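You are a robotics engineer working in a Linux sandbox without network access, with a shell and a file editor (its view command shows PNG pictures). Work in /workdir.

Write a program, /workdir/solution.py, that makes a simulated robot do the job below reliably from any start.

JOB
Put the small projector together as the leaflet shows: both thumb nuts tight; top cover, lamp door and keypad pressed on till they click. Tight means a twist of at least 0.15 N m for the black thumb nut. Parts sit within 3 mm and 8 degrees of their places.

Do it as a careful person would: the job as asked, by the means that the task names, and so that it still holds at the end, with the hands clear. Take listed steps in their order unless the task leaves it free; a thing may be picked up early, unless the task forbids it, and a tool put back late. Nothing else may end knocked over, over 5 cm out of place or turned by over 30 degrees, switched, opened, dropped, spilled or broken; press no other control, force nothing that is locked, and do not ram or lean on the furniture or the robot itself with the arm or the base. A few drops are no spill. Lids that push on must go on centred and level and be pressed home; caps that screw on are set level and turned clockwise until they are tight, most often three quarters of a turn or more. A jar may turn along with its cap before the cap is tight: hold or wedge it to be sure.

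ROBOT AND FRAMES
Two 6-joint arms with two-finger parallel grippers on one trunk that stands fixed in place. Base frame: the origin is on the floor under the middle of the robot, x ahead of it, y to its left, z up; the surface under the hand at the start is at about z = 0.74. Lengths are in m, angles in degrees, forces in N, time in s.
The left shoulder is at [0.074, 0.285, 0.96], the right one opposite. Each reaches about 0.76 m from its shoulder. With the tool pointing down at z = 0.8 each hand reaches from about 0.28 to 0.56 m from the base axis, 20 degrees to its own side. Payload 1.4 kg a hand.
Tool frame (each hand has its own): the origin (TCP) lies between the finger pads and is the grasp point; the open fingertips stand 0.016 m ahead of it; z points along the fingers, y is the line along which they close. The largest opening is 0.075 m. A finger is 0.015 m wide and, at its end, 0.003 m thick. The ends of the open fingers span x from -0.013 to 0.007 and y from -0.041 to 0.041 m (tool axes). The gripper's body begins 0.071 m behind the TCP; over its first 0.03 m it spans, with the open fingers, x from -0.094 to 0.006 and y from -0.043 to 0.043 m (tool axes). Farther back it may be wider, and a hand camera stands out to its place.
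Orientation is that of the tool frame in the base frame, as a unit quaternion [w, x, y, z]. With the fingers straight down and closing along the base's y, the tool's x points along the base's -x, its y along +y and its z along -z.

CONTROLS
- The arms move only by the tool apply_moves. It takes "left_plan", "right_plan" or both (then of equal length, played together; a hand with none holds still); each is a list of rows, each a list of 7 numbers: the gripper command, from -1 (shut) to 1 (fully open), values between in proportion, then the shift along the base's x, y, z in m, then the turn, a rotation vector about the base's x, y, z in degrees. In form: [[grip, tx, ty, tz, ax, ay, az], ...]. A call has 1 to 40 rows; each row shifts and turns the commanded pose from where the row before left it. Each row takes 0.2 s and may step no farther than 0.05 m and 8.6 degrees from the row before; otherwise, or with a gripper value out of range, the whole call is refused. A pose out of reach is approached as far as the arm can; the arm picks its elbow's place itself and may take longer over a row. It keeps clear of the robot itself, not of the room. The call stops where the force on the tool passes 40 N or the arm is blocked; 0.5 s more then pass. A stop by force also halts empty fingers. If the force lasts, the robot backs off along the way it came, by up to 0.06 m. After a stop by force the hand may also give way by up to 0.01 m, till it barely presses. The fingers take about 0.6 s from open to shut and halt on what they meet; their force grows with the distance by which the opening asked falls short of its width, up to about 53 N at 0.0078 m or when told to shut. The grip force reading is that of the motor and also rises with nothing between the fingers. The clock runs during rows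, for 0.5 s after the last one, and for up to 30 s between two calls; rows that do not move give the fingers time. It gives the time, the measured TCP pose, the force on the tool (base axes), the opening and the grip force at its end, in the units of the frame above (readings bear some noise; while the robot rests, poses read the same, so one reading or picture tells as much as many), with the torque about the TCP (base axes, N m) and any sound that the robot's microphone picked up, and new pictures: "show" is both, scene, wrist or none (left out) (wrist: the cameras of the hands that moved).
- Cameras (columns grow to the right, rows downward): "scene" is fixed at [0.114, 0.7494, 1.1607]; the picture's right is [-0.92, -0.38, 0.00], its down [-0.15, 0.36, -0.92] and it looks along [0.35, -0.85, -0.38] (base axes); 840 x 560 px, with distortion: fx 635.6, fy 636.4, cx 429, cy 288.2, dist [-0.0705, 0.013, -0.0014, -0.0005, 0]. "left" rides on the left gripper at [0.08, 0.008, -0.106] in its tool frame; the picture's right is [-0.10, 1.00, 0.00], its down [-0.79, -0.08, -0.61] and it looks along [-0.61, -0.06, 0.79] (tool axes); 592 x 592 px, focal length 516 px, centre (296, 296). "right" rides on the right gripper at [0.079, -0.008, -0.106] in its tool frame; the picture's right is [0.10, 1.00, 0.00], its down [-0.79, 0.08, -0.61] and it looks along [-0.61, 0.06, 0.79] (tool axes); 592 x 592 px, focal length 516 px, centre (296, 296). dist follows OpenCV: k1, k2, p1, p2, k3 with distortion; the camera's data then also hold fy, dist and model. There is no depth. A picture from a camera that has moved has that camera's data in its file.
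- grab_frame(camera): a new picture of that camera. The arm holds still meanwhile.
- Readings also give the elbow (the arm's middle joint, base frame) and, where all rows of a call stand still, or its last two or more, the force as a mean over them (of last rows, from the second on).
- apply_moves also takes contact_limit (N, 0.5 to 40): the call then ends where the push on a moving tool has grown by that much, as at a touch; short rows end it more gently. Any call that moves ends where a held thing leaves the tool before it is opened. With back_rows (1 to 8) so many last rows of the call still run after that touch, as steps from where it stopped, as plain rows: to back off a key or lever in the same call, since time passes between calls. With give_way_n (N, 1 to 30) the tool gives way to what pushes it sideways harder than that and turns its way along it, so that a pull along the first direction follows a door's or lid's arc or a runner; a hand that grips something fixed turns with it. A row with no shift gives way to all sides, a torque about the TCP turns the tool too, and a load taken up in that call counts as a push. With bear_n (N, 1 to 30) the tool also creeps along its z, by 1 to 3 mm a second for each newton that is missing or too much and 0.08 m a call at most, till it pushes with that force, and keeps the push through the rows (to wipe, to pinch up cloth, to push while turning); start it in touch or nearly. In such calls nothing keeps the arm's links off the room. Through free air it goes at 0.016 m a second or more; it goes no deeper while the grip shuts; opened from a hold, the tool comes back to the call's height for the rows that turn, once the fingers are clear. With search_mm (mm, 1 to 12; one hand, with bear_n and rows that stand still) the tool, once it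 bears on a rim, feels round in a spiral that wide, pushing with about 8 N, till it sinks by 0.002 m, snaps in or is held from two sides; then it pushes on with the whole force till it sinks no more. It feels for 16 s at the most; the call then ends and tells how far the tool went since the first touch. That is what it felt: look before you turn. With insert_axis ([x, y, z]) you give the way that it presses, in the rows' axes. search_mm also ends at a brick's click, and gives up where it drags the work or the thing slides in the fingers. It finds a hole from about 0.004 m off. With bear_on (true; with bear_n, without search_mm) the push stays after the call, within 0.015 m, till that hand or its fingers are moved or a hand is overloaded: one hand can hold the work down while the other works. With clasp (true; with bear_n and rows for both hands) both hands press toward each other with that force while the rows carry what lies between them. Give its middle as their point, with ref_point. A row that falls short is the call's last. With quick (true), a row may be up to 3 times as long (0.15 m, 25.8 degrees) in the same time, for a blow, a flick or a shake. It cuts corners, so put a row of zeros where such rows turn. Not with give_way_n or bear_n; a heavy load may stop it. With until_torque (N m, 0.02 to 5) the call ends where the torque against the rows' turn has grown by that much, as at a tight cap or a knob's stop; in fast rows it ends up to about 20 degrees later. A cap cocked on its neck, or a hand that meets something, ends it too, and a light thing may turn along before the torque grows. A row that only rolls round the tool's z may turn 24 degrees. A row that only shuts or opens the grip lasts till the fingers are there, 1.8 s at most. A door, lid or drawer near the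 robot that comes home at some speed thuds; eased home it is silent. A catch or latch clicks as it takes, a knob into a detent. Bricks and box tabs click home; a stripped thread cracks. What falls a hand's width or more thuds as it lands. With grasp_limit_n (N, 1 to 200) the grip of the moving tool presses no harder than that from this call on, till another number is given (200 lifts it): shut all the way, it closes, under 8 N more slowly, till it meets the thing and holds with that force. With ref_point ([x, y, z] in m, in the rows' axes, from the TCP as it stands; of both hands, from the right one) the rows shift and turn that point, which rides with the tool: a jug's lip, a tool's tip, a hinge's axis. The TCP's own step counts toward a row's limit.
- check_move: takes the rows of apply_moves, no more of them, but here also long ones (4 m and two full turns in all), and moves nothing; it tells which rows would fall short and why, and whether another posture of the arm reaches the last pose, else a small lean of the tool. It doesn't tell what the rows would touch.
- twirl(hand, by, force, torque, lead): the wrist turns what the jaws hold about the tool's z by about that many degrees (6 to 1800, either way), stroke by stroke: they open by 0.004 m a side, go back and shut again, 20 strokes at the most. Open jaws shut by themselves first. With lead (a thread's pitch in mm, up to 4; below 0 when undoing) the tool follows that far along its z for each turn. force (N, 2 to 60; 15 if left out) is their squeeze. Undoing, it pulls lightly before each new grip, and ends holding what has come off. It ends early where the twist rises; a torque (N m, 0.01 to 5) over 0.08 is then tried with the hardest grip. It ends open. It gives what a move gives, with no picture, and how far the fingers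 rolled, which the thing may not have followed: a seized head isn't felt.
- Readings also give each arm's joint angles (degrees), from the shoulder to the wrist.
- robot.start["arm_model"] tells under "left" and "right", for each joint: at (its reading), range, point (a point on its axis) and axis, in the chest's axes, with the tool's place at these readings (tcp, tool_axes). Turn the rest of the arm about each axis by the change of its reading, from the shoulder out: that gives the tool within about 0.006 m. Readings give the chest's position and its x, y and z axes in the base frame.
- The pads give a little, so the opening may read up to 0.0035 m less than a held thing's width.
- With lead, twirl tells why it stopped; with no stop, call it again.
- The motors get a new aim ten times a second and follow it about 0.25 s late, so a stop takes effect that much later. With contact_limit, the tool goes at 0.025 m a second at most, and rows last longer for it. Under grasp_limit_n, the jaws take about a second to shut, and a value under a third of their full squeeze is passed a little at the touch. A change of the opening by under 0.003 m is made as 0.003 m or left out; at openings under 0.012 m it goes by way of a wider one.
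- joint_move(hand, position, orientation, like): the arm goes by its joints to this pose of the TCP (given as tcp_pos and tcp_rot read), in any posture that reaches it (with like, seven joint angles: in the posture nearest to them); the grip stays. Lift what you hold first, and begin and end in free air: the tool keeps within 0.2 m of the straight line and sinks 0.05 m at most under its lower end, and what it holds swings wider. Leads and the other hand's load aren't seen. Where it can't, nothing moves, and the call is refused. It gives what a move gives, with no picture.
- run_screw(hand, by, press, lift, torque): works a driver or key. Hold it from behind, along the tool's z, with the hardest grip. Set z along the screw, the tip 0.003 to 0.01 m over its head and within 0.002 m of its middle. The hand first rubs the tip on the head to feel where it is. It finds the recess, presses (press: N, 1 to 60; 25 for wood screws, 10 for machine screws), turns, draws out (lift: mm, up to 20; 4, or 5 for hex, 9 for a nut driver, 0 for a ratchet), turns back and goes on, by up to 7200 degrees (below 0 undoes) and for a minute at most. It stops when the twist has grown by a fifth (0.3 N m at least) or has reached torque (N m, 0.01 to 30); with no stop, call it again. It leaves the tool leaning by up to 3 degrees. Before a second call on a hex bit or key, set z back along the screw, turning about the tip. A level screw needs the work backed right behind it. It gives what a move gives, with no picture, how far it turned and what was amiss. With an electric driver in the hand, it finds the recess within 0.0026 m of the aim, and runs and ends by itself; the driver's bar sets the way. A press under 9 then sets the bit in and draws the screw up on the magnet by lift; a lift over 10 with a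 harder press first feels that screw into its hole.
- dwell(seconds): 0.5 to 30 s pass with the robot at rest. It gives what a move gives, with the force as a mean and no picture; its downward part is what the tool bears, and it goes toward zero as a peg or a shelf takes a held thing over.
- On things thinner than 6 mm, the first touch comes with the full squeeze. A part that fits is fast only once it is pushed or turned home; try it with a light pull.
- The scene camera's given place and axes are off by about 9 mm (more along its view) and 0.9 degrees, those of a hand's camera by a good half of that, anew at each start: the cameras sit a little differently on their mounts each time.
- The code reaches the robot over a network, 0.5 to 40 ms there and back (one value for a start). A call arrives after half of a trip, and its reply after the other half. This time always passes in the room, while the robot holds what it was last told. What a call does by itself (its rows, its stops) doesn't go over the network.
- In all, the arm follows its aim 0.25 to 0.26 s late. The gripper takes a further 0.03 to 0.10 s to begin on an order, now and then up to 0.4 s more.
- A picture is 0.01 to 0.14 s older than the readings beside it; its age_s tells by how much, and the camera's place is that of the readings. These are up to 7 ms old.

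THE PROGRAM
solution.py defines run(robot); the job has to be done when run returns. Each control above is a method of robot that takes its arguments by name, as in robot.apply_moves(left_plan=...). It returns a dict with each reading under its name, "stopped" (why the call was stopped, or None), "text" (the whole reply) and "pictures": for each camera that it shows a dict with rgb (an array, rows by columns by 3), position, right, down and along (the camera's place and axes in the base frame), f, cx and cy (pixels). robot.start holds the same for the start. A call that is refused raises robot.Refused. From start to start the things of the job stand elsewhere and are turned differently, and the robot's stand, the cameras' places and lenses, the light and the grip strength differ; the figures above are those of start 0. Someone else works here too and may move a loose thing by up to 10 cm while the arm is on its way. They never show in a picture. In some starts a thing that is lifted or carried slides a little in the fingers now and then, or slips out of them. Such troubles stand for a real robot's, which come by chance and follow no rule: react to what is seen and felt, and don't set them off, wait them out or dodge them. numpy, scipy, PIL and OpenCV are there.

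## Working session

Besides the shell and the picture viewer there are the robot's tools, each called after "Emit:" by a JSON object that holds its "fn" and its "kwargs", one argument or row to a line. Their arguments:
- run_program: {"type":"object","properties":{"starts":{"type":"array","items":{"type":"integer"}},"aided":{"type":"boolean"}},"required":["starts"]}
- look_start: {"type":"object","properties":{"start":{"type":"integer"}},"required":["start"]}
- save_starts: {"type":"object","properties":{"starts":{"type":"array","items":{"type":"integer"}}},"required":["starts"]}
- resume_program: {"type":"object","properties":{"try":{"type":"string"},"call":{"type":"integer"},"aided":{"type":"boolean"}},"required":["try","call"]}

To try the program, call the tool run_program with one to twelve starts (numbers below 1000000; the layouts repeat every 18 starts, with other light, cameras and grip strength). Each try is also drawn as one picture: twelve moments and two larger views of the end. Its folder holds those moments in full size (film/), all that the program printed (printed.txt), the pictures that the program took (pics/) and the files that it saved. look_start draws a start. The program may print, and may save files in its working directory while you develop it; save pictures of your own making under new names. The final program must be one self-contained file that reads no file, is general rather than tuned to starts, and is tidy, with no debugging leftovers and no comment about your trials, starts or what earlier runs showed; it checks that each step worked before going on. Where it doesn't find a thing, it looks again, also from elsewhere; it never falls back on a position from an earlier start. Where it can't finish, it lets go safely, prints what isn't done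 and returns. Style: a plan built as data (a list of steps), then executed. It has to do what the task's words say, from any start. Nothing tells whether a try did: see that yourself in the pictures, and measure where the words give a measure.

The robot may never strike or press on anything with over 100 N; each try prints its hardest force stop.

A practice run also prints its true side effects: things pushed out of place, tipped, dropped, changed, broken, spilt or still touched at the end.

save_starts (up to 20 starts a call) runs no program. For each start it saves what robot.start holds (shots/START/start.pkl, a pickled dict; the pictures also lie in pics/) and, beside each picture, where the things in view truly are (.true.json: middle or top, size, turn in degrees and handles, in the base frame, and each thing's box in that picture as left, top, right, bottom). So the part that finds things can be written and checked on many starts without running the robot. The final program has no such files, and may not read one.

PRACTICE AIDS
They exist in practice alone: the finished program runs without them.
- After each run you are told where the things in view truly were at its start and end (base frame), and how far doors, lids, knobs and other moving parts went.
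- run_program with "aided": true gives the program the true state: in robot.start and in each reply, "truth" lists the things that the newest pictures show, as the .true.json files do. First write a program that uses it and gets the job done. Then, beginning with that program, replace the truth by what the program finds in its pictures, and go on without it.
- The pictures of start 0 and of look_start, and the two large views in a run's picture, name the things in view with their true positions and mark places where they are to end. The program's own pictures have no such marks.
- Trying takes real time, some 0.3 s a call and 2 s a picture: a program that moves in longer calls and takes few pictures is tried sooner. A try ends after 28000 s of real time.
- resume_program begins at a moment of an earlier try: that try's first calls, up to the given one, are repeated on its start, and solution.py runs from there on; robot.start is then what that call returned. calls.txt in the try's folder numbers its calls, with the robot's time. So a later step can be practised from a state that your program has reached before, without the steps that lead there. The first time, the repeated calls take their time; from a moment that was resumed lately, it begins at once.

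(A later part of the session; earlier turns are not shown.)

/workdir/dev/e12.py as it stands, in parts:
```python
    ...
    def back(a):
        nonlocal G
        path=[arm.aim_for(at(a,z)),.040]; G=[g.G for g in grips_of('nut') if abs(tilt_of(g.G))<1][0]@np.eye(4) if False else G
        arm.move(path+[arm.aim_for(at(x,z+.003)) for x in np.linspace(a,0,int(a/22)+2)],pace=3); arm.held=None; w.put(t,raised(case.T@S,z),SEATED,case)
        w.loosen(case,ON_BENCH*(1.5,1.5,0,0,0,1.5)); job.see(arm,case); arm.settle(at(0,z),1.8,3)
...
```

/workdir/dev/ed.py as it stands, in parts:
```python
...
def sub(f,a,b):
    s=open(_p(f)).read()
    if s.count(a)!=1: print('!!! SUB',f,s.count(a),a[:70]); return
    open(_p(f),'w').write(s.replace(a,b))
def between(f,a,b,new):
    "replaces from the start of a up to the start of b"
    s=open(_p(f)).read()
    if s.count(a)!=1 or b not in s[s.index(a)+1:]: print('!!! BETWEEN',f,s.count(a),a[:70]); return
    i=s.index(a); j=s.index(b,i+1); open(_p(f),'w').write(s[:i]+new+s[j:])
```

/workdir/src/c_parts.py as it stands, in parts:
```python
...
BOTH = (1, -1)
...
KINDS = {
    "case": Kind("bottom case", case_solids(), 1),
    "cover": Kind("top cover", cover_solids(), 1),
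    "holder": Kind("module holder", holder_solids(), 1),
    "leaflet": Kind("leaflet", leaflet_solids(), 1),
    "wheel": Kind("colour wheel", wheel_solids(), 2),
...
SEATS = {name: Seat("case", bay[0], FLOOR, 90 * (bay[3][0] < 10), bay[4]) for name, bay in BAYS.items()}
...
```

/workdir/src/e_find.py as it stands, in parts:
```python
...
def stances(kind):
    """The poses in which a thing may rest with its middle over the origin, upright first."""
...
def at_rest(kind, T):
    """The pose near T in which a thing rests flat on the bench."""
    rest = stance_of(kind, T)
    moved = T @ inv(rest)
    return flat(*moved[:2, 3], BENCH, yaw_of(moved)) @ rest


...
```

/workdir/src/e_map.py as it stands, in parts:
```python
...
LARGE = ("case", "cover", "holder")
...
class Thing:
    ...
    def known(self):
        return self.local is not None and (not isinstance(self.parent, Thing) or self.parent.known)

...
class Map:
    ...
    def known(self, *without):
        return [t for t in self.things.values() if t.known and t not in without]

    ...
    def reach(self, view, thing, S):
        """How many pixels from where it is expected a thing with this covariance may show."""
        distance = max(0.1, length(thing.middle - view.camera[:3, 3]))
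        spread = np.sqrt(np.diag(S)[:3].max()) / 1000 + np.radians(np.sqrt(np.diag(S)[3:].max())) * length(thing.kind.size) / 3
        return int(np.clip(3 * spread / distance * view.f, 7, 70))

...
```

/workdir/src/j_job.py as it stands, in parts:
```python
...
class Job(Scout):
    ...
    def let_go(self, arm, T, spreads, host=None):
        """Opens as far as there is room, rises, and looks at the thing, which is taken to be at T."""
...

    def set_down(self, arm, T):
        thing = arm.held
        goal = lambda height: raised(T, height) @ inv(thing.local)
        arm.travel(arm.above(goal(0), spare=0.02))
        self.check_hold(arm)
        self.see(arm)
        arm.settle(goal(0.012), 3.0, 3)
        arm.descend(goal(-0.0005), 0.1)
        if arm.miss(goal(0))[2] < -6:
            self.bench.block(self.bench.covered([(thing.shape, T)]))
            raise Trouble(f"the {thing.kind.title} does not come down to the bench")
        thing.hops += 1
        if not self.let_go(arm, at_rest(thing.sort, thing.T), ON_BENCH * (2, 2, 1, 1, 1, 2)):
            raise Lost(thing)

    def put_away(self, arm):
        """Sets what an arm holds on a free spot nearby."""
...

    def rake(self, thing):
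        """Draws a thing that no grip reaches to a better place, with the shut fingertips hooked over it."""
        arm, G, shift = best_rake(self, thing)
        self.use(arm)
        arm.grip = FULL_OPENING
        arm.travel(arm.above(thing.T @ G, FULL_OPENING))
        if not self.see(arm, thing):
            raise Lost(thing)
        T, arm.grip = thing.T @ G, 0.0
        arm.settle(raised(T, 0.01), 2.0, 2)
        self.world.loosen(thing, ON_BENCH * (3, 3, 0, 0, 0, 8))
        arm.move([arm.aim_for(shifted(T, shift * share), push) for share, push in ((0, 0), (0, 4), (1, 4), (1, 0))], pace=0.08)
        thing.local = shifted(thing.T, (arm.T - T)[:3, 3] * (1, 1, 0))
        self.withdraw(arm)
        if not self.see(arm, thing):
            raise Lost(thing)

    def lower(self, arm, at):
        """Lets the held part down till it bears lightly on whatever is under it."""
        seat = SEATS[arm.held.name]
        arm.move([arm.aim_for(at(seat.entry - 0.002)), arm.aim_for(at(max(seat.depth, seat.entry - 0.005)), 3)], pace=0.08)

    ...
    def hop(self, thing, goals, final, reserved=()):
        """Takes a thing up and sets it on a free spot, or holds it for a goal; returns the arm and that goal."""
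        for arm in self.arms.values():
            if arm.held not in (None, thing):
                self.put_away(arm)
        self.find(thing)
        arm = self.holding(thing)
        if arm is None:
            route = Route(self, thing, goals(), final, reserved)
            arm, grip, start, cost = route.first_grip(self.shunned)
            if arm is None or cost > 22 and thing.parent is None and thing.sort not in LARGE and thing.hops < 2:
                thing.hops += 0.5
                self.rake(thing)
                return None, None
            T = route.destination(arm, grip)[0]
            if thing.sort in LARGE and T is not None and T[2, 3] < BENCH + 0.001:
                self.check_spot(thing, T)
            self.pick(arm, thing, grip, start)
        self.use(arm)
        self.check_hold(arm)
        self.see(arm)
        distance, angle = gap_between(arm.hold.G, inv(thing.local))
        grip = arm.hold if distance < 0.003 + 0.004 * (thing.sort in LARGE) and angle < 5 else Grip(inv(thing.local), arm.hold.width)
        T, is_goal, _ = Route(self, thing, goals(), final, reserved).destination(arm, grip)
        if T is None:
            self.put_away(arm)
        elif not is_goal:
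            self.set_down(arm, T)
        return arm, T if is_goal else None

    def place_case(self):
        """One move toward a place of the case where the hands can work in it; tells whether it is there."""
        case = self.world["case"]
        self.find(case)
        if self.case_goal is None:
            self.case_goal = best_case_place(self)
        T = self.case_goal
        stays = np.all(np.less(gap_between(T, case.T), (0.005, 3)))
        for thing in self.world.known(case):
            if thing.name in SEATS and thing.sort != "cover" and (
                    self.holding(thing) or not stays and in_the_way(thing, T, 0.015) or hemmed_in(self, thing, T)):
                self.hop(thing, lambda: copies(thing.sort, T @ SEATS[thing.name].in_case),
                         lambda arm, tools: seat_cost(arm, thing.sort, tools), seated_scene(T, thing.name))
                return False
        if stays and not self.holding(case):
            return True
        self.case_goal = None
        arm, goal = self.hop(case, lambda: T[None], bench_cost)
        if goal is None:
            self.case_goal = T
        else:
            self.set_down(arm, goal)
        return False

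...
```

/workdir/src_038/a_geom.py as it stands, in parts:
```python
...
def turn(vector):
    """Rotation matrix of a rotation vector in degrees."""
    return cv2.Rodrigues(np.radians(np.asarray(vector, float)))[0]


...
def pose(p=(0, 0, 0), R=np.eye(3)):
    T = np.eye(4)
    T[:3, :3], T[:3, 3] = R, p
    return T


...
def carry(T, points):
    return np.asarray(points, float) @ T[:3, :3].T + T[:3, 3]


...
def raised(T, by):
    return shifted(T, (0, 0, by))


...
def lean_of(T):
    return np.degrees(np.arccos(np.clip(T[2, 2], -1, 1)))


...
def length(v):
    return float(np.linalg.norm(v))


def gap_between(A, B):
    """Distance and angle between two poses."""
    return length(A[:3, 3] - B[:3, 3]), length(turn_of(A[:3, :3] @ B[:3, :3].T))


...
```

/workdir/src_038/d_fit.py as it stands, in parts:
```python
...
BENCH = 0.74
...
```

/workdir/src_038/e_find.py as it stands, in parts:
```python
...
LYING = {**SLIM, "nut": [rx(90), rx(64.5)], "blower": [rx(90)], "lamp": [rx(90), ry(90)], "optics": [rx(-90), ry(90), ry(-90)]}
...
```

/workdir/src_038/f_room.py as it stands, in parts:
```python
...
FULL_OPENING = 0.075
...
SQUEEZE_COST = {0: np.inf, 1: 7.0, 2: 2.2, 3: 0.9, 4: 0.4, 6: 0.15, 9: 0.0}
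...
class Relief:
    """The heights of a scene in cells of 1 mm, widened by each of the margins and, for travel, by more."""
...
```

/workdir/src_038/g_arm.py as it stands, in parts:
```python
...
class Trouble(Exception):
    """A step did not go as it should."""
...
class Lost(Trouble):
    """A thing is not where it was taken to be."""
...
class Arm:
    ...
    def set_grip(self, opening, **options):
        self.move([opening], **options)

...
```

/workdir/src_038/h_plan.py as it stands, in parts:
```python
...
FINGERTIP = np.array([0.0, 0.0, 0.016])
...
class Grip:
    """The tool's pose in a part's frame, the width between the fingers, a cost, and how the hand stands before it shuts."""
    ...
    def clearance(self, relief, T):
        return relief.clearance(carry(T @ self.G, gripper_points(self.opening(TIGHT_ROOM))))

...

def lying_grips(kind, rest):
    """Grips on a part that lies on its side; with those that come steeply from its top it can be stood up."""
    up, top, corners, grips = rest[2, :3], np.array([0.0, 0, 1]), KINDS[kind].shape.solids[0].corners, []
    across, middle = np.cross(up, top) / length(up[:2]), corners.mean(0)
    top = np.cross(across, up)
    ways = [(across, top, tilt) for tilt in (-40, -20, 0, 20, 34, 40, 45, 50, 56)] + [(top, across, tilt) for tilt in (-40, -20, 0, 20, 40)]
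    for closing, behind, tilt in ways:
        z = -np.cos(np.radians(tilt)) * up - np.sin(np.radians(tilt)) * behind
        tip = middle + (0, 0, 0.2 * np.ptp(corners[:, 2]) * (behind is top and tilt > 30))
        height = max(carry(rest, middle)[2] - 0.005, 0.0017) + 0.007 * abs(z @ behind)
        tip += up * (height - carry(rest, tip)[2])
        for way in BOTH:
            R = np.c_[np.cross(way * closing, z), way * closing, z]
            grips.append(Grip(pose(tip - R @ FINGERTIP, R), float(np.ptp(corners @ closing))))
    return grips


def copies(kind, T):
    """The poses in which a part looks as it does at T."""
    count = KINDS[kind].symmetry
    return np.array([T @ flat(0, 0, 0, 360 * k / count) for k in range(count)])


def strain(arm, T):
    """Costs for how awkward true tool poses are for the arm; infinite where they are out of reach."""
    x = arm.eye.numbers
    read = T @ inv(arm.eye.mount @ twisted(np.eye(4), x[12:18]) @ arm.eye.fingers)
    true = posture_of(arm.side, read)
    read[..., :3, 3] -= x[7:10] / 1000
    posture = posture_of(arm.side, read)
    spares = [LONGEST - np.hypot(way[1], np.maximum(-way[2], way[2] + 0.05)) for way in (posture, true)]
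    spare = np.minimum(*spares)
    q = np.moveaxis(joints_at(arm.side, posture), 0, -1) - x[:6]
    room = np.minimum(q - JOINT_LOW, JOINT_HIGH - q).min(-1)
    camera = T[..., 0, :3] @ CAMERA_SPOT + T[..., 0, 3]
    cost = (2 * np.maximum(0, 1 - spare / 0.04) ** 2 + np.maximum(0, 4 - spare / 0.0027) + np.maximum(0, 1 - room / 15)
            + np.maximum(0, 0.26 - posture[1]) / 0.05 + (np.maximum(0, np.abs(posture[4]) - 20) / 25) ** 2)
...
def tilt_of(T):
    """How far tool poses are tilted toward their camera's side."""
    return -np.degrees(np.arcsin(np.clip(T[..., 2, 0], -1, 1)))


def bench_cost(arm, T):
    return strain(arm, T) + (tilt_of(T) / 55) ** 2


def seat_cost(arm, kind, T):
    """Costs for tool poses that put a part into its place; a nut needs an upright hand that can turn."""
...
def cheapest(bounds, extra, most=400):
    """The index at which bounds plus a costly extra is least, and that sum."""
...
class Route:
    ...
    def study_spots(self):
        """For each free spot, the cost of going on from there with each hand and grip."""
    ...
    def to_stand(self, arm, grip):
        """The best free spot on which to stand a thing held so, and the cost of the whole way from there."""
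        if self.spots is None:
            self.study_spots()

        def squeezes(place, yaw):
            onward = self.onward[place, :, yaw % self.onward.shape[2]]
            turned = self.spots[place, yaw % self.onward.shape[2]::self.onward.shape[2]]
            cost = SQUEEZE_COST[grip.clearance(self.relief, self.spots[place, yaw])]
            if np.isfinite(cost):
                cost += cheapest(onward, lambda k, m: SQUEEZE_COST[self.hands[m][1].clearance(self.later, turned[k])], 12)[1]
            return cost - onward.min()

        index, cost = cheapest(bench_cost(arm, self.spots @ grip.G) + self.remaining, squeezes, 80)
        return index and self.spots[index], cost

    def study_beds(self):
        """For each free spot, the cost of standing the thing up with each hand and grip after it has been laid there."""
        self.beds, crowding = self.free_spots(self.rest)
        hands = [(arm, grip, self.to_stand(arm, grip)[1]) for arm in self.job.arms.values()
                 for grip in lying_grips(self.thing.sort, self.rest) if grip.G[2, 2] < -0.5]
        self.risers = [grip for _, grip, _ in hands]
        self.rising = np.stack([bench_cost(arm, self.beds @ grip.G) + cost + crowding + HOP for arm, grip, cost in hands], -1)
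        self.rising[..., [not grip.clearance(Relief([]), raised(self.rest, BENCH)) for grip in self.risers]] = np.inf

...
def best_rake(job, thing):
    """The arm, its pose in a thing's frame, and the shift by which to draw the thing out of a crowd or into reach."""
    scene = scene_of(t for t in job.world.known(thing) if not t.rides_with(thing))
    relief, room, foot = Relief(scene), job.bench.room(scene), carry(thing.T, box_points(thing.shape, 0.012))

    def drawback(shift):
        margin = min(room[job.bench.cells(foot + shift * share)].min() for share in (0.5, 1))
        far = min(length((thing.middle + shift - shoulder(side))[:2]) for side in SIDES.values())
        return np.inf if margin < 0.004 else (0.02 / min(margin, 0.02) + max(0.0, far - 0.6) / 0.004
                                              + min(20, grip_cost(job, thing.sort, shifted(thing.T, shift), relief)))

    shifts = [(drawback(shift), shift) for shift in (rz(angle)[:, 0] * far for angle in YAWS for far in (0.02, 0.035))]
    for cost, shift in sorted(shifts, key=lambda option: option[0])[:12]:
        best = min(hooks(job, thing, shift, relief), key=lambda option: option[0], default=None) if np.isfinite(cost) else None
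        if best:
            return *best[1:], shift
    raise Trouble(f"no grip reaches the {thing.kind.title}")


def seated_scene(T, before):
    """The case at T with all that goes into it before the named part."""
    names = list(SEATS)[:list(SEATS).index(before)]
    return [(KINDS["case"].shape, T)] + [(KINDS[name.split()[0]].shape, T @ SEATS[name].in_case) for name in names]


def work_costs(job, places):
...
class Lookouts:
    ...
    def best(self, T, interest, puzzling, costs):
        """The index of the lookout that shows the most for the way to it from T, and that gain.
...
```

View /workdir/v/s.jpg

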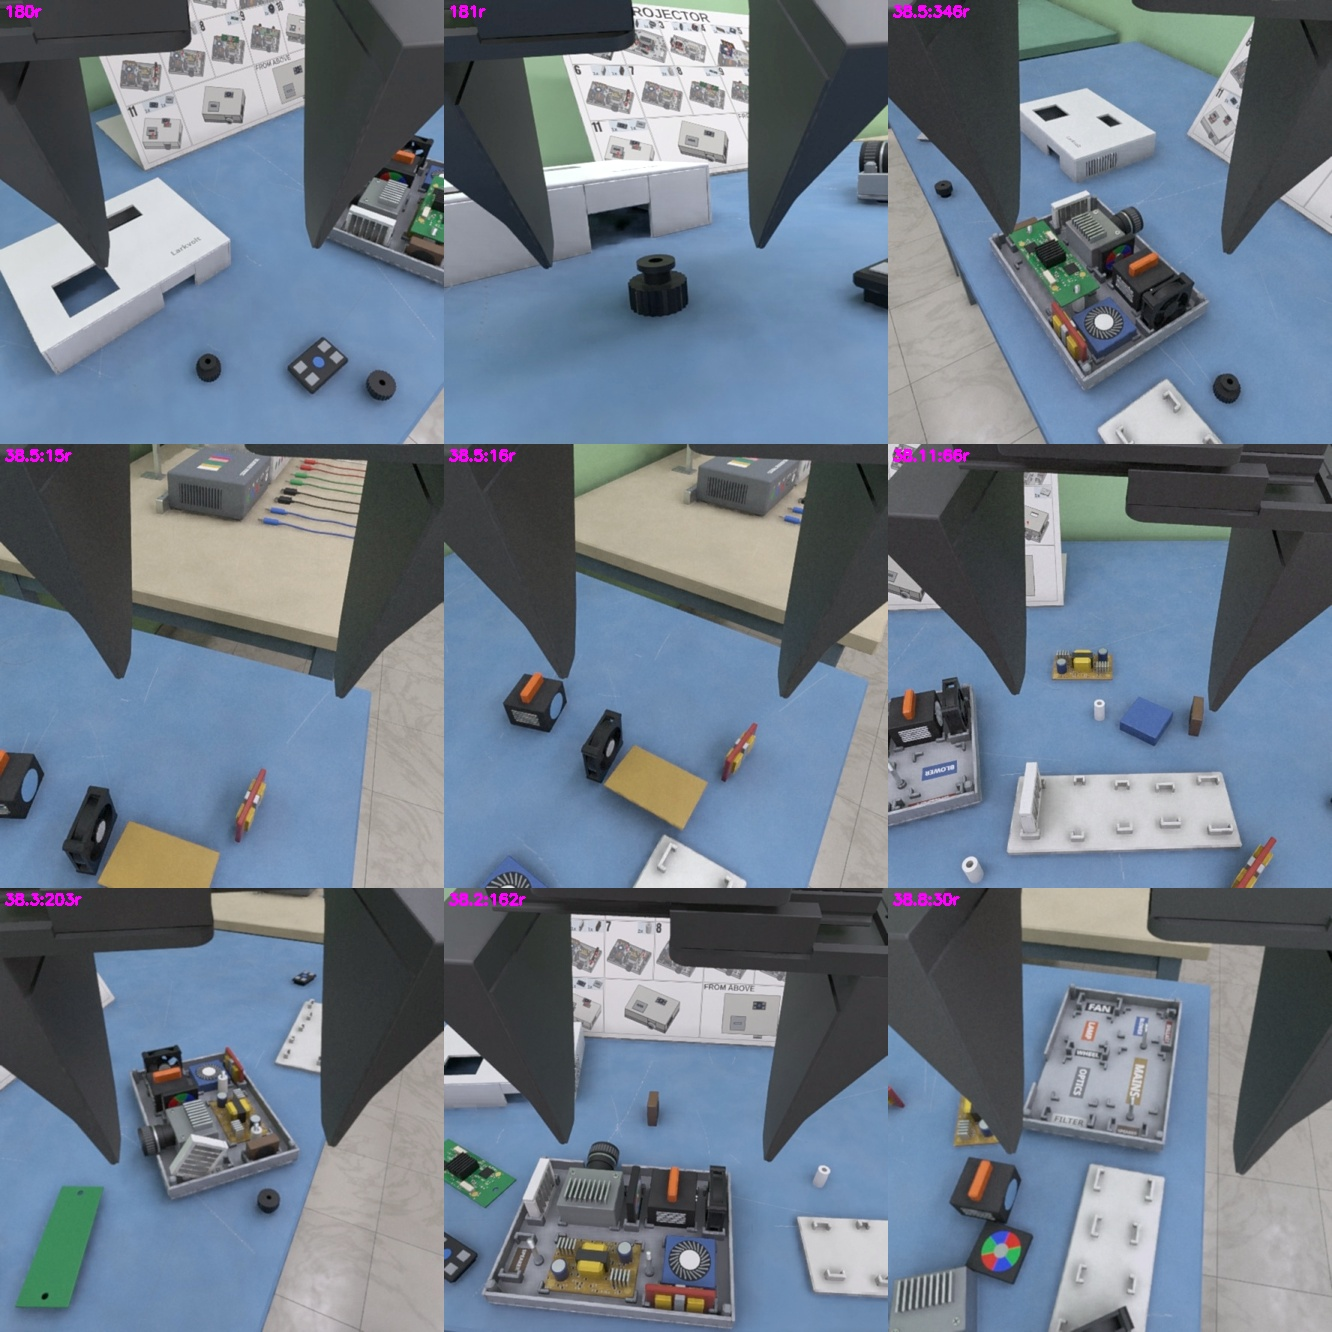

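```bash
cd /workdir && cat src/g_arm.py src/f_room.py | head -450
```

```text
# ---------------------------------------------------------------- the arms

LONGEST, EASY_REACH, HEADROOM = 0.5157, 0.495, 0.018
MOST_LAG = np.array([9, 9, 10, 2, 2.5, 1.5])
SLACK = np.array([0.7, 0.7, 0.7, 0.7, 0.8, 0.9])
STIFFNESS = np.radians([80, 80, 80, 10, 10, 10])
PUSHES, FIRM_PUSH = (8, 14, 19, 24, 29, 33, 36), 24


class Trouble(Exception):
    """A step did not go as it should."""


class Impossible(Exception):
    """The work cannot go on."""


class Lost(Trouble):
    """A thing is not where it was taken to be."""

    def __init__(self, thing):
        super().__init__(f"the {thing.kind.title} is not where it was")
        self.thing = thing


def tool_turn(yaw, tilt=0.0):
    """The tool pointing down, its camera behind it, and tilted ahead in the direction of yaw."""
    return rz(yaw) @ ry(-tilt) @ DOWN


def camera_pose(picture):
    axes = np.array([picture[name] for name in ("right", "down", "along")]).T
    return pose(picture["position"], Rotation.from_matrix(axes).as_matrix())


def tool_pose(reply, hand):
    w, x, y, z = reply[hand + "_tcp_rot"]
    return pose(reply[hand + "_tcp_pos"], Rotation.from_quat([x, y, z, w]).as_matrix())


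def within_reach(side, posture, reach):
    """The pose of a posture, with the wrist drawn in and the hand tipped up as far as the joints need."""
    posture = posture.copy()
    posture[1] = min(posture[1], np.sqrt(reach ** 2 - posture[2] ** 2))
    posture[3] -= max(0.0, joints_at(side, posture)[3] - JOINT_HIGH[3] + 2)
    return pose_of(side, posture)


def levelled(side, postures):
    """A way through postures on which the hand tilts no more than its two ends ask, if the wrist allows that."""
    first, last = (pose_of(side, posture) for posture in postures[[0, -1]])
    last, way = flat(0, 0, 0, -yaw_of(last @ inv(first))) @ last, postures.copy()
    for t, posture in zip(np.linspace(0, 1, len(way)), way):
        wrist = pose_of(side, posture) @ flat(-HAND_OFFSET, 0, -HAND_LENGTH)
        R = blend(first, last, t)[:3, :3]
        wrist[:3, :3] = rz(yaw_of(wrist[:3, :3] @ R.T)) @ R
        posture[3:] = posture_of(side, wrist @ flat(HAND_OFFSET, 0, HAND_LENGTH))[3:]
    q = joints_at(side, way.T).T[:, 4:]
    allowed = np.all((q > JOINT_LOW[4:]) & (q < JOINT_HIGH[4:])) and np.abs(np.diff(way[:, 3:], axis=0)).max() < 20
    return way if allowed else postures


class Arm:
    """Moves one hand to true poses, and takes its pictures."""

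    def __init__(self, robot, hand, world):
        self.robot, self.hand, self.side, self.world = robot, hand, SIDES[hand], world
        self.eye, self.gain, self.held, self.hold, self.heard = world.eyes[hand], None, None, None, ""
        self.take_in(robot.start)
        self.aim, self.bias, self.grip = self.read, np.zeros(6), FULL_OPENING

    def take_in(self, reply):
        self.reply, self.read = reply, tool_pose(reply, self.hand)
        self.opening = reply[self.hand + "_opening"]
        self.force, self.torque = (reply[self.hand + name][2] for name in ("_contact_force", "_wrist_torque"))
        self.heard += str(reply.get("heard") or "")
        self.eye.set_reading(self.read)

    @property
    def T(self):
        return self.eye.T

    @property
    def easy_reach(self):
        return min(EASY_REACH, EASY_REACH + 0.007 - self.eye.overreach)

    def play(self, path, pace=1.0, **options):
        """Runs through poses as the arm reads them, and openings of the jaws; tells why it stopped early, if it did."""
        rows = []
        for item in path:
            if np.ndim(item) == 0:
                self.grip, item = item, self.aim
            shift, turning = item[:3, 3] - self.aim[:3, 3], turn_of(item[:3, :3] @ self.aim[:3, :3].T)
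            q = np.array([joints_of(self.side, shifted(T, (self.eye.overreach / 2, 0, 0))) for T in (item, self.aim)])
            bending = np.ptp(q, axis=0)[1:4].max() / np.clip((q[:, 2].min() - 25) / 4, 1.2, 9)
            n = int(np.ceil(max(1, max(length(shift) / 0.049, length(turning) / 8.5) / pace, bending)))
            grip = float(np.clip(2 * self.grip / FULL_OPENING - 1, -1, 1))
            rows += [[grip, *(shift / n).tolist(), *(turning / n).tolist()]] * n
            self.aim = item
        if pace > 1:
            options["quick"] = True
        for first in range(0, len(rows), 40):
            self.take_in(self.robot.apply_moves(**{self.hand + "_plan": rows[first:first + 40]}, **options))
            why = self.reply["stopped"] or next((text for key, text in self.reply.items() if "out of reach" in key), None)
            if why:
                self.resync()
                return why
        return None

    def move(self, path, **options):
        why = self.play(path, **options)
        if why:
            raise Trouble(why)

    def rest(self):
        """Waits till the arm stands still."""
        for _ in range(4):
            before = self.read
            self.play([self.grip])
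            if gap_between(before, self.read)[0] < 0.001:
                break

    def resync(self):
        self.aim, self.bias = self.read, np.clip(self.bias, -MOST_LAG, MOST_LAG)

    def retrim(self):
        """In free air: renews the trim of the aim wherever it is off by more than friction explains."""
        lag = twist(self.aim, self.read)
        self.bias = np.where(np.abs(lag - self.bias) > (5, 5, 5, 1.5, 1.5, 1.5), lag, self.bias)

    def aim_for(self, T, push=0.0):
        """What to command so that the soft joints hold the tool at T while it pushes straight down."""
        aim = twisted(self.eye.reading_for(T), self.bias)
        q = joints_of(self.side, aim)
        here = tool_of(self.side, q)
        levers = np.array([(tool_of(self.side, q + step) - here)[2, 3] for step in np.eye(6) * 0.1]) / np.radians(0.1)
        return tool_of(self.side, q - push * levers / STIFFNESS) @ inv(here) @ aim

    def go(self, T, **options):
        """Straight to a true pose."""
        self.move([self.aim_for(T)], **options)

    def set_grip(self, opening, **options):
        self.move([opening], **options)

    def path_between(self, A, B, level, step):
        """Poses from above A to above B at a height of the tool's centre; the joints turn evenly, or keep a load level."""
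        ends = [raised(E, max(0.0, level - E[2, 3])) for E in (A, B)]
        first, last = (posture_of(self.side, E) for E in ends)
        n = int(np.ceil(max(1, np.abs(first - last)[[0, 3, 4, 5]].max() / 160 / step, gap_between(*ends)[0] / step)))
        postures, path = np.linspace(first, last, n + 1), []
        stretch = {k: np.clip(length(posture_of(self.side, E)[1:3]), self.easy_reach, LONGEST) for k, E in ((0, A), (n, B))}
        for k, posture in enumerate(postures if self.held is None else levelled(self.side, postures)):
            posture[2] += max(0.0, level - pose_of(self.side, posture)[2, 3])
            path.append(within_reach(self.side, posture, stretch.get(k, self.easy_reach)))
        return path

    def outline(self, opening=None):
        """Points on the hand and on what it holds, in the tool's frame."""
        points = gripper_points(max(self.opening, self.grip) if opening is None else opening)[::4]
        if self.held is None:
            return points
        return np.vstack([points, carry(self.held.local, box_points(self.held.shape))])

    def surroundings(self, *without):
        return scene_of(t for t in self.world.known(*without) if not t.rides_with(self.eye))

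    def relief(self, *without):
        return Relief(self.surroundings(*without))

    @property
    def droop(self):
        """How far the end of a large load may sink if it turns in the fingers."""
        return 0.016 * (self.held is not None and self.held.sort in LARGE)

    def above(self, T, opening=None, spare=0.006):
        """The pose T, raised until the hand and its load are above all that is near."""
        return raised(T, max(0.0, self.relief().rise(carry(T, self.outline(opening))) + spare + self.droop))

    def safe_level(self, T):
        """The lowest height of the tool's centre at which it passes over everything on its way to T."""
        relief, points, level = self.relief(), self.outline(), min(self.T[2, 3], T[2, 3])
        for P in self.path_between(self.T, T, level, 0.012):
            level = max(level, P[2, 3] + relief.rise(carry(P, points)) + HEADROOM + self.droop)
        return level

    def travel(self, T, level=0.0):
        """To a true pose, over all that is known and no lower than level."""
        level = max(level, self.safe_level(T), (BENCH + 0.08) * (self.held is None))
        self.retrim()
        goal = self.aim_for(T)
        level += max(goal[2, 3] - T[2, 3], self.aim[2, 3] - self.T[2, 3])
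        path = self.path_between(self.aim, goal, level, 0.04 if self.held is None else 0.027)
        if path[0][2, 3] > self.aim[2, 3] + 0.005:
            path.insert(0, path[0])
        if path[-1][2, 3] > goal[2, 3] + 0.015:
            path += [path[-1], raised(goal, 0.01)]
        self.move(path + [goal])
        self.rest()

    def draw_back(self):
        """Up above all that is near, and in from full stretch."""
        posture = posture_of(self.side, self.aim_for(self.above(self.T, spare=0.015)))
        self.move([within_reach(self.side, posture, reach) for reach in (LONGEST, self.easy_reach)], pace=0.3)

    def miss(self, T):
        return twist(self.eye.reading_for(T), self.read)

    def descend(self, T, pace=0.2):
        """Straight down to a pose, making up for what friction holds back."""
        self.go(T, pace=pace)
        lag = self.miss(T)[2]
        if lag < -1.2:
            self.bias[2] += max(lag, -5.0)
            self.go(T, pace=pace)

    def settle(self, T, tolerance, tries=6):
        """Comes down to a pose, every joint from the same side each time, and trims the aim until it is met."""
        trims = [self.bias]
        for _ in range(tries):
            goal = self.aim_for(T)
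            q = joints_of(self.side, goal)
            up = joints_of(self.side, raised(goal, 0.002)) - q
            away = up + np.where(up < -0.02, -1, 1) * SLACK
            run_in = [tool_of(self.side, q + away * share) @ inv(tool_of(self.side, q)) @ goal for share in (1, 1, 0.6, 0.25)]
            self.move(run_in + [goal])
            miss = self.miss(T)
            if length(miss[:2]) < tolerance and abs(miss[2]) < 1.5 + tolerance and length(miss[3:]) < 0.2 + 0.6 * tolerance:
                return
            self.bias = self.bias + miss * (1.0 if length(miss[:3]) > 1.5 else 0.7)
            trims.append(self.bias)
            if length((trims[-1] - trims[1])[:3]) > 15 or length(miss[:3]) > 32:
                self.bias = trims[0]
                raise Trouble(f"something is in the way of the {self.hand} hand")

    def push(self, T):
        """Bears down firmly at a pose, and harder still till a catch is heard."""
        for force in PUSHES:
            if self.play([self.aim_for(T, force)], pace=0.3) or self.clicked and force >= FIRM_PUSH:
                break
        self.play([self.aim_for(T)], pace=0.4)

    @property
    def clicked(self):
        """Whether a catch was heard to take, and not to let go since."""
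        return self.heard.rfind("snap") > self.heard.rfind("pop")

    def look(self):
        picture = self.robot.grab_frame(camera=self.hand)["pictures"][self.hand]
        view = View(picture, np.eye(4), gain=self.gain)
        self.gain = view.gain
        view.eye, view.read = self.eye, self.read
        view.mask = gripper_shape(self.opening, 0.8)
        self.world.attend(view)
        return view

    def find_fingers(self):
        """Learns where the open fingers are before the camera, from another side if need be; returns the view."""
        best = Fit(None)
        for yaw in (0, -30, 30):
            if yaw:
                self.go(self.T @ flat(0, 0, 0, yaw))
            view = self.look()
            shape, due = gripper_shape(self.opening), view.camera @ inv(self.eye.mount)
            view.fingers = []
            for nearer in (-0.008, 0, 0.008):
                fit = fit_pose(view, shape, shifted(due, view.camera[:3, 2] * nearer), belief(6, 0.4), (), 45, due)
                fit = fit_pose(view, shape, fit.T, belief(6, 0.4), (), 10, due)
                fit.T = inv(view.camera) @ fit.T
                best = max(best, fit, key=lambda fit: fit.share)
            if best.share > 0.65:
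                break
        if best.share < 0.3:
            raise Impossible(f"the {self.hand} camera does not show the fingers")
        self.eye.fingers = best.T
        self.eye.set_reading(self.read)
        self.world.aim(view)
        return view


# ------------------------------------------------------------ room for the hand

FULL_OPENING = 0.075
MARGINS = (1, 2, 3, 4, 6, 9)
SQUEEZE_COST = {0: np.inf, 1: 7.0, 2: 2.2, 3: 0.9, 4: 0.4, 6: 0.15, 9: 0.0}
CAMERA_SPOT = np.array([0.08, 0.0, -0.106])


def hand_points():
    """Points on the fingers (y as of a shut hand) and on the rail and the camera, with room to spare."""
    sections = np.array(FINGER_SECTIONS)[::-1]
    finger = []
    for z in [*np.arange(16, -30, -3.0), *np.arange(-32, -65, -6.0)]:
        x0, x1, y0, y1 = (np.interp(z, sections[:, 0], column) for column in sections[:, 1:].T)
        step = 3.0 if z > -30 else 6.0
        finger += [(x, y1, z) for x in np.linspace(x0, x1, int((x1 - x0) / step) + 2)]
        finger += [(x, y, z) for x in (x0, x1) for y in np.linspace(y0, y1, int((y1 - y0) / step) + 2)[:-1]]
    rail = [(x, y, z) for x in range(-102, 23, 8) for y in range(-72, 73, 8) for z in (-56, -90) if z == -56 or x > 10]
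    camera = np.mgrid[-12:13:8, -28:29:8, -22:3:8].reshape(3, -1).T @ ry(-37.7).T + CAMERA_SPOT * 1000
    return np.array(finger) / 1000, np.vstack([rail, camera]) / 1000


FINGER_POINTS, BODY_POINTS = hand_points()


def gripper_points(opening):
    finger = FINGER_POINTS + (0, opening / 2, 0)
    return np.vstack([finger, finger * (1, -1, 1), BODY_POINTS])


def box_points(shape, step=0.02):
    """Points throughout the box round a shape."""
    lines = [np.linspace(a, b, int((b - a) / step) + 2) for a, b in zip(shape.low, shape.high)]
    return np.stack(np.meshgrid(*lines), -1).reshape(-1, 3)


class Relief:
    """The heights of a scene in cells of 1 mm, widened by each of the margins and, for travel, by more."""

    def __init__(self, scene, ground=BENCH):
        tops = []
        for shape, T in scene:
            tops += np.split(carry(T, shape.corners), shape.starts[1:])
        everything = np.vstack(tops + [[(0.4, 0, 0)]] * (not tops))[:, :2]
        self.corner = everything.min(0) - 0.03
        self.size = np.ceil((everything.max(0) + 0.03 - self.corner) * 1000).astype(int)
        heights = np.full(self.size[::-1], ground, np.float32)
        for top in sorted(tops, key=lambda top: top[:, 2].max()):
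            outline = cv2.convexHull(np.rint((top[:, :2] - self.corner) * 16000).astype(np.int32))
            cv2.fillConvexPoly(heights, outline, float(top[:, 2].max()), shift=4)
        self.layers = []
        for margin in range(1, MARGINS[-1] + 1):
            if margin in MARGINS:
                self.layers.append(heights)
            heights = cv2.dilate(heights, cv2.getStructuringElement(cv2.MORPH_CROSS if margin % 2 else cv2.MORPH_RECT, (3, 3)))
        self.wide, self.top = cv2.dilate(heights, np.ones((25, 25), np.uint8)), float(heights.max())

    def cells(self, points):
        x, y = np.clip(np.rint((points[:, :2] - self.corner) * 1000).astype(int), 0, self.size - 1).T
        return y, x

    def clearance(self, points):
        """About how many mm the points keep from the scene, also while they rise straight up."""
        points = points[points[:, 2] < self.top + 0.003]
        cells, passed = self.cells(points), 0
        for margin, layer in zip(MARGINS, self.layers):
            if np.any(points[:, 2] < layer[cells] + min(margin, 6) * 0.00025):
                break
            passed = margin
        return passed

    def rise(self, points):
        """How far the points must rise to be above all that is near them."""
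        return float(np.max(self.wide[self.cells(points)] - points[:, 2]))


def scene_view(picture):
    K = np.array([[picture["f"], 0, picture["cx"]], [0, picture.get("fy", picture["f"]), picture["cy"]], [0, 0, 1]])
    plain = K.copy()
    plain[1, 1] = picture["f"]
    rgb = cv2.undistort(np.asarray(picture["rgb"]), K, np.asarray(picture.get("dist", np.zeros(5)), float), None, plain)
    return View({**picture, "rgb": rgb}, camera_pose(picture))


class Bench:
    """A grid that tells where the bench may be, where things may stand on it, and where it is bare."""

    CELL, CORNER, SIZE = 0.004, np.array([0.16, -0.72]), (200, 360)
    COARSE = np.s_[3:180:6, 15:-15:6]

    def __init__(self, overview):
        self.points = self.CORNER + np.moveaxis(np.indices(self.SIZE), 0, -1) * self.CELL
        self.ground = np.dstack([self.points, np.full(self.SIZE, BENCH)]).reshape(-1, 3)
        self.places = self.ground.reshape(*self.SIZE, 3)[self.COARSE].reshape(-1, 3) + (0, 0, 0.01)
        self.votes = np.zeros((2, *self.SIZE))
        shown, bare = self.as_shown(overview, np.zeros(overview.size[::-1], bool))
        _, parts, stats, _ = cv2.connectedComponentsWithStats(cv2.morphologyEx(bare, cv2.MORPH_OPEN, disc(2)))
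        top = cv2.findNonZero((parts * (stats[parts, 4] > 0.02 * stats[1:, 4].max()) > 0).astype(np.uint8))
        self.top = cv2.fillConvexPoly(np.zeros(self.SIZE, np.uint8), cv2.boxPoints(cv2.minAreaRect(top)).astype(np.int32), 1)
        taken = cv2.morphologyEx(cv2.erode(self.top, disc(3)) & shown & (1 - bare), cv2.MORPH_OPEN, disc(1))
        first_row = top[..., 1].min()
        self.top[first_row:] |= 1 - shown[first_row:]
        self.possible = cv2.dilate(self.top, disc(10))
        self.possible[0] = 0
        self.promise = np.maximum(cv2.dilate(taken, disc(6)), 0.2 * cv2.dilate(self.top, disc(4)))

    def as_shown(self, view, hidden):
        """The cells that a view shows, and those that it shows bare."""
        seen = carry(inv(view.camera), self.ground)
        pixels = view.pixels(seen)
        column, row = np.clip(np.rint(pixels), 0, np.array(view.size) - 1).astype(int).T
        shown = view.inside(pixels, 3) & (seen[:, 2] > 0.05) & ~hidden[row, column]
        return np.array([shown, shown & (view.bare[row, column] > 0.5)], np.uint8).reshape(2, *self.SIZE)

    def note(self, view, scene):
        self.votes += self.as_shown(view, view.hidden | view.cover(scene, 8))

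    def is_free(self, spot, views, scene):
        """Whether the views show nothing but the scene on these cells; notes what else they show."""
        odd = np.zeros(self.SIZE, np.uint8)
        for view in views:
            shown, bare = self.as_shown(view, view.hidden | view.cover(scene, 10))
            odd |= cv2.morphologyEx(shown - bare, cv2.MORPH_OPEN, disc(1)) & spot
        if odd.sum() > 10:
            self.block(cv2.dilate(odd, disc(4)))
        return odd.sum() <= 10

    def block(self, cells):
        self.votes[0] += 50 * cells

    def cells(self, points):
        index = np.clip(np.rint((points[..., :2] - self.CORNER) / self.CELL).astype(int), 0, np.array(self.SIZE) - 1)
        return index[..., 0], index[..., 1]

    def covered(self, scene):
        grid = np.zeros(self.SIZE, np.uint8)
        for shape, T in scene:
            x, y = self.cells(carry(T, shape.corners))
            cv2.fillConvexPoly(grid, cv2.convexHull(np.c_[y, x].astype(np.int32)), 1)
        return grid

    def leaflet_pose(self, scene):
        """The leaflet's foot is where a wide stretch that is not bare begins behind the things."""
        taken = np.sign(self.votes[0] - 2 * self.votes[1]) * cv2.erode(self.top, disc(8))
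        taken = np.where(self.covered(scene), -1, taken).astype(np.float32)
        offsets, best = np.moveaxis(np.mgrid[-35:36, -65:66], 0, -1) * self.CELL, []
        for yaw in range(-15, 16, 3):
            x, y = np.moveaxis(offsets @ rz(yaw)[:2, :2], -1, 0)
            pattern = (np.abs(y) < 0.22) * (x > -0.02) * (x < 0.06) * np.sign(x)
            scores = cv2.filter2D(taken, -1, pattern.astype(np.float32), borderType=cv2.BORDER_CONSTANT)
            scores[self.points[..., 0] < 0.5] = -np.inf
            best.append((scores.max(), flat(*self.points.reshape(-1, 2)[scores.argmax()], BENCH, yaw)))
        return max(best, key=lambda item: item[0])[1]

    def room(self, scene=()):
        """For each cell, how far it is from the bench's edge and from these things."""
        bare = (self.votes[1] > 0.55 * self.votes[0]).astype(np.uint8)
        bare = np.where(self.votes[0] > 0, cv2.morphologyEx(bare, cv2.MORPH_CLOSE, disc(1)), cv2.morphologyEx(bare, cv2.MORPH_CLOSE, disc(12)))
        return cv2.distanceTransform(np.pad(bare & (1 - self.covered(scene)), 1), cv2.DIST_L2, 5)[1:-1, 1:-1] * self.CELL
```

```bash
cd /workdir && cat > dev/e9.py <<'EOF'
exec(open('dev/ed.py').read())
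between('src/h_plan.py','def lying_grips(kind, rest):','def copies(kind, T):','''def lying_grips(kind, rest):
    """Grips on a part that is not upright; with those that come steeply from its top it can be stood up."""
    up, corners, grips = rest[2, :3], KINDS[kind].shape.solids[0].corners, []
    across = np.cross(up, (0, 0, 1)) / length(up[:2]) if length(up[:2]) > 0.01 else np.array([1.0, 0, 0])
    top, middle = np.cross(across, up), corners.mean(0)
    ways = [(across, top, tilt) for tilt in (-40, -20, 0, 20, 34, 40, 45, 50, 56)] + [(top, across, tilt) for tilt in (-40, -20, 0, 20, 40)]
    if is_upturned(rest):
        ways = [(*axes, tilt) for axes in ((across, top), (top, across)) for tilt in (-56, -50, -44, -20, 0, 20, 44, 50, 56)]
    for closing, behind, tilt in ways:
        z = -np.cos(np.radians(tilt)) * up - np.sin(np.radians(tilt)) * behind
        tip = middle + (0, 0, 0.2 * np.ptp(corners[:, 2]) * (behind[2] > 0.5 and tilt > 30))
        height = max(carry(rest, middle)[2] - 0.005, 0.0017) + 0.007 * abs(z @ behind)
        tip += up * (height - carry(rest, tip)[2])
        for way in BOTH:
            R = np.c_[np.cross(way * closing, z), way * closing, z]
            grips.append(Grip(pose(tip - R @ FINGERTIP, R), float(np.ptp(corners @ closing))))
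    return [grip for grip in grips if grip.width < 0.068]


def is_upturned(T):
    return lean_of(T) > 135


def on_edge(kind, grip):
    """The pose, as near to upright as the hand allows, in which a part held so stands on an edge; None if it would fall back."""
    corners, bare = KINDS[kind].shape.corners, Relief([], 0.0)
    for angle in range(0, 96 if kind in LYING else 76, 3):
        for R in (turn(grip.G[:3, 1] * angle * way) for way in BOTH):
            edge = corners[(corners @ R[2]).argmin()]
            T = pose(edge * (1, 1, 0) - R @ edge, R)
            if grip.clearance(bare, raised(T, -0.003 * (angle > 0))) and abs(tilt_of(T @ grip.G)) < 66:
                return T
    return None


''')
sub('src/h_plan.py','''        if self.spots is None:
            self.study_spots()

        def squeezes(place, yaw):
            onward = self.onward[place, :, yaw % self.onward.shape[2]]
            turned = self.spots[place, yaw % self.onward.shape[2]::self.onward.shape[2]]
            cost = SQUEEZE_COST[grip.clearance(self.relief, self.spots[place, yaw])]
''','''        stand = on_edge(self.thing.sort, grip) if is_upturned(self.rest) else np.eye(4)
        if stand is None:
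            return None, np.inf
        if self.spots is None:
            self.study_spots()
        poses, hand = self.spots @ stand, Grip(grip.G, FULL_OPENING) if is_upturned(self.rest) else grip

        def squeezes(place, yaw):
            onward = self.onward[place, :, yaw % self.onward.shape[2]]
            turned = self.spots[place, yaw % self.onward.shape[2]::self.onward.shape[2]]
            cost = SQUEEZE_COST[hand.clearance(self.relief, poses[place, yaw])]
''')
sub('src/h_plan.py','''        index, cost = cheapest(bench_cost(arm, self.spots @ grip.G) + self.remaining, squeezes, 80)
        return index and self.spots[index], cost
''','''        index, cost = cheapest(bench_cost(arm, poses @ grip.G) + self.remaining, squeezes, 80)
        return index and poses[index], cost + lean_of(stand) / 10
''')
sub('src/h_plan.py','''                 for grip in lying_grips(self.thing.sort, self.rest) if grip.G[2, 2] < -0.5]''',
'''                 for grip in lying_grips(self.thing.sort, self.rest) if grip.G[2, 2] < -0.5 or is_upturned(self.rest)]''')
sub('src/h_plan.py','''    """The arm, its pose in a thing's frame, and the shift by which to draw the thing out of a crowd or into reach."""''',
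'''    """The arm, its pose in a thing's frame, and the shift by which to draw the thing out of a crowd or into reach; or None."""''')
sub('src/h_plan.py','''            return *best[1:], shift
    raise Trouble(f"no grip reaches the {thing.kind.title}")
''','''            return *best[1:], shift
    return None


def neighbour_of(job, thing):
    """The loose part that stands nearest to a thing, if it is near enough to keep the hands from it."""
    gap = lambda other: length(other.middle - thing.middle) - length(other.kind.size) / 2
    parts = [t for t in job.world.known(thing) if t.parent is None and t.name in SEATS and t.sort not in LARGE]
    return min((t for t in parts if gap(t) < 0.1), key=gap, default=None)
''')
sub('src/j_job.py','''        thing.hops += 1
        if not self.let_go(''','''        thing.hops += 1
        if gap_between(T, at_rest(thing.sort, T))[1] > 1:
            arm.set_grip(FULL_OPENING)
            raise Lost(thing)
        if not self.let_go(''')
sub('src/j_job.py','''    def set_down(self, arm, T):
''','''    def set_down(self, arm, T):
        """Sets the held thing on the bench; one that is set on an edge tips over, and has to be looked for."""
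''')
sub('src/j_job.py','''    def rake(self, thing):
        """Draws a thing that no grip reaches to a better place, with the shut fingertips hooked over it."""
        arm, G, shift = best_rake(self, thing)
''','''    def rake(self, thing, arm, G, shift):
        """Draws a thing to a better place, with the shut fingertips hooked over it."""
''')
sub('src/j_job.py','''    def lower(self, arm, at):''','''    def make_way(self, thing, alone):
        """Frees a thing that no grip reaches: draws it out or, unless that alone may be moved, takes its neighbour away."""
        thing.hops += 0.5
        way, neighbour = best_rake(self, thing), neighbour_of(self, thing)
        if way:
            self.rake(thing, *way)
        elif neighbour and not alone:
            self.set_aside(neighbour, self.world["case"].T)
        else:
            raise Trouble(f"no grip reaches the {thing.kind.title}")

    def lower(self, arm, at):''')
sub('src/j_job.py','''                thing.hops += 0.5
                self.rake(thing)
''','''                self.make_way(thing, bool(reserved))
''')
sub('src/j_job.py','''    def place_case(self):''','''    def set_aside(self, thing, T):
        """Moves a part to a free spot from which it can later go into the case, which by then stands at T."""
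        self.hop(thing, lambda: copies(thing.sort, T @ SEATS[thing.name].in_case),
                 lambda arm, tools: seat_cost(arm, thing.sort, tools), seated_scene(T, thing.name))

    def place_case(self):''')
sub('src/j_job.py','''                self.hop(thing, lambda: copies(thing.sort, T @ SEATS[thing.name].in_case),
                         lambda arm, tools: seat_cost(arm, thing.sort, tools), seated_scene(T, thing.name))
                return False''','''                self.set_aside(thing, T)
                return False''')
EOF
python dev/e9.py; grep -n "def lean_of" -A4 src/a_geom.py; grep -n "rake" dev/trace.py
cat > dev/flip.py <<'EOF'
exec(open('/workdir/dev/st.py').read())
import time
for kind in FALLEN:
    rest=stances(kind)[-1]
    out=[]
    for g in lying_grips(kind,rest):
        T=raised(rest,BENCH); ok=g.clearance(Relief([]),T) and g.clearance(Relief([(KINDS[kind].shape,T)]),T)
        if not ok: continue
        e=on_edge(kind,g) if is_upturned(rest) else None
        out.append((round(g.width*1000),round(tilt_of(T@g.G)),None if e is None else (round(lean_of(e)),round(tilt_of(e@g.G)))))
    print(kind,sorted(set(out),key=str))
EOF
python dev/flip.py
```

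```text
68:def lean_of(T):
69-    return np.degrees(np.arccos(np.clip(T[2, 2], -1, 1)))
70-
71-
72-def wrap(angle, period=360.0):
65:wrap_(Job,'rake',before=lambda j,t:(say('  RAKE',t.name,t.T[:3,3]*1000,yaw_of(t.T)),note('R')),after=lambda j,r,c,t:say('  raked',t.T[:3,3]*1000,yaw_of(t.T)))
door [(49, -20, None), (49, 0, None), (49, 20, None), (49, 44, None), (49, 50, None), (49, 56, None), (57, -20, None), (57, 0, None), (57, 20, None), (57, 44, (66, -45)), (57, 44, None), (57, 50, (63, -42)), (57, 50, None), (57, 56, (57, -42)), (57, 56, None)]
filter [(10, -20, None), (10, -34, None), (10, -40, None), (10, -45, None), (10, 0, None), (10, 20, None), (10, 34, None), (10, 40, None), (10, 45, None), (10, 50, None), (10, 56, None), (42, -20, None), (42, -40, None), (42, 0, None), (42, 20, None), (42, 40, None)]
speaker [(12, -20, None), (12, -34, None), (12, -40, None), (12, 0, None), (12, 20, None), (12, 34, None), (12, 40, None), (12, 45, None), (12, 50, None), (12, 56, None), (30, -20, None), (30, -40, None), (30, 0, None), (30, 20, None), (30, 40, None)]
ballast [(36, -20, None), (36, -40, None), (36, 0, None), (36, 20, None), (36, 40, None)]
nut [(23, -20, None), (23, 0, None), (23, 20, None), (23, 44, None), (23, 50, (93, -37))]
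blower [(46, -20, None), (46, 0, None), (46, 20, None), (46, 44, (93, -43)), (46, 50, (87, -43))]
mains [(50, -20, None), (50, -44, (72, 64)), (50, 0, None), (50, 20, None), (50, 44, None), (50, 50, None), (50, 56, (75, -49))]
video [(44, -20, None), (44, 0, None), (44, 20, None), (44, 44, (75, -61)), (44, 50, (72, -58)), (44, 56, (66, -58))]
keypad [(31, -20, None), (31, 0, None), (31, 20, None), (31, 44, None), (31, 50, None), (49, -20, None), (49, 0, None), (49, 20, None), (49, 44, None), (49, 50, None)]
```

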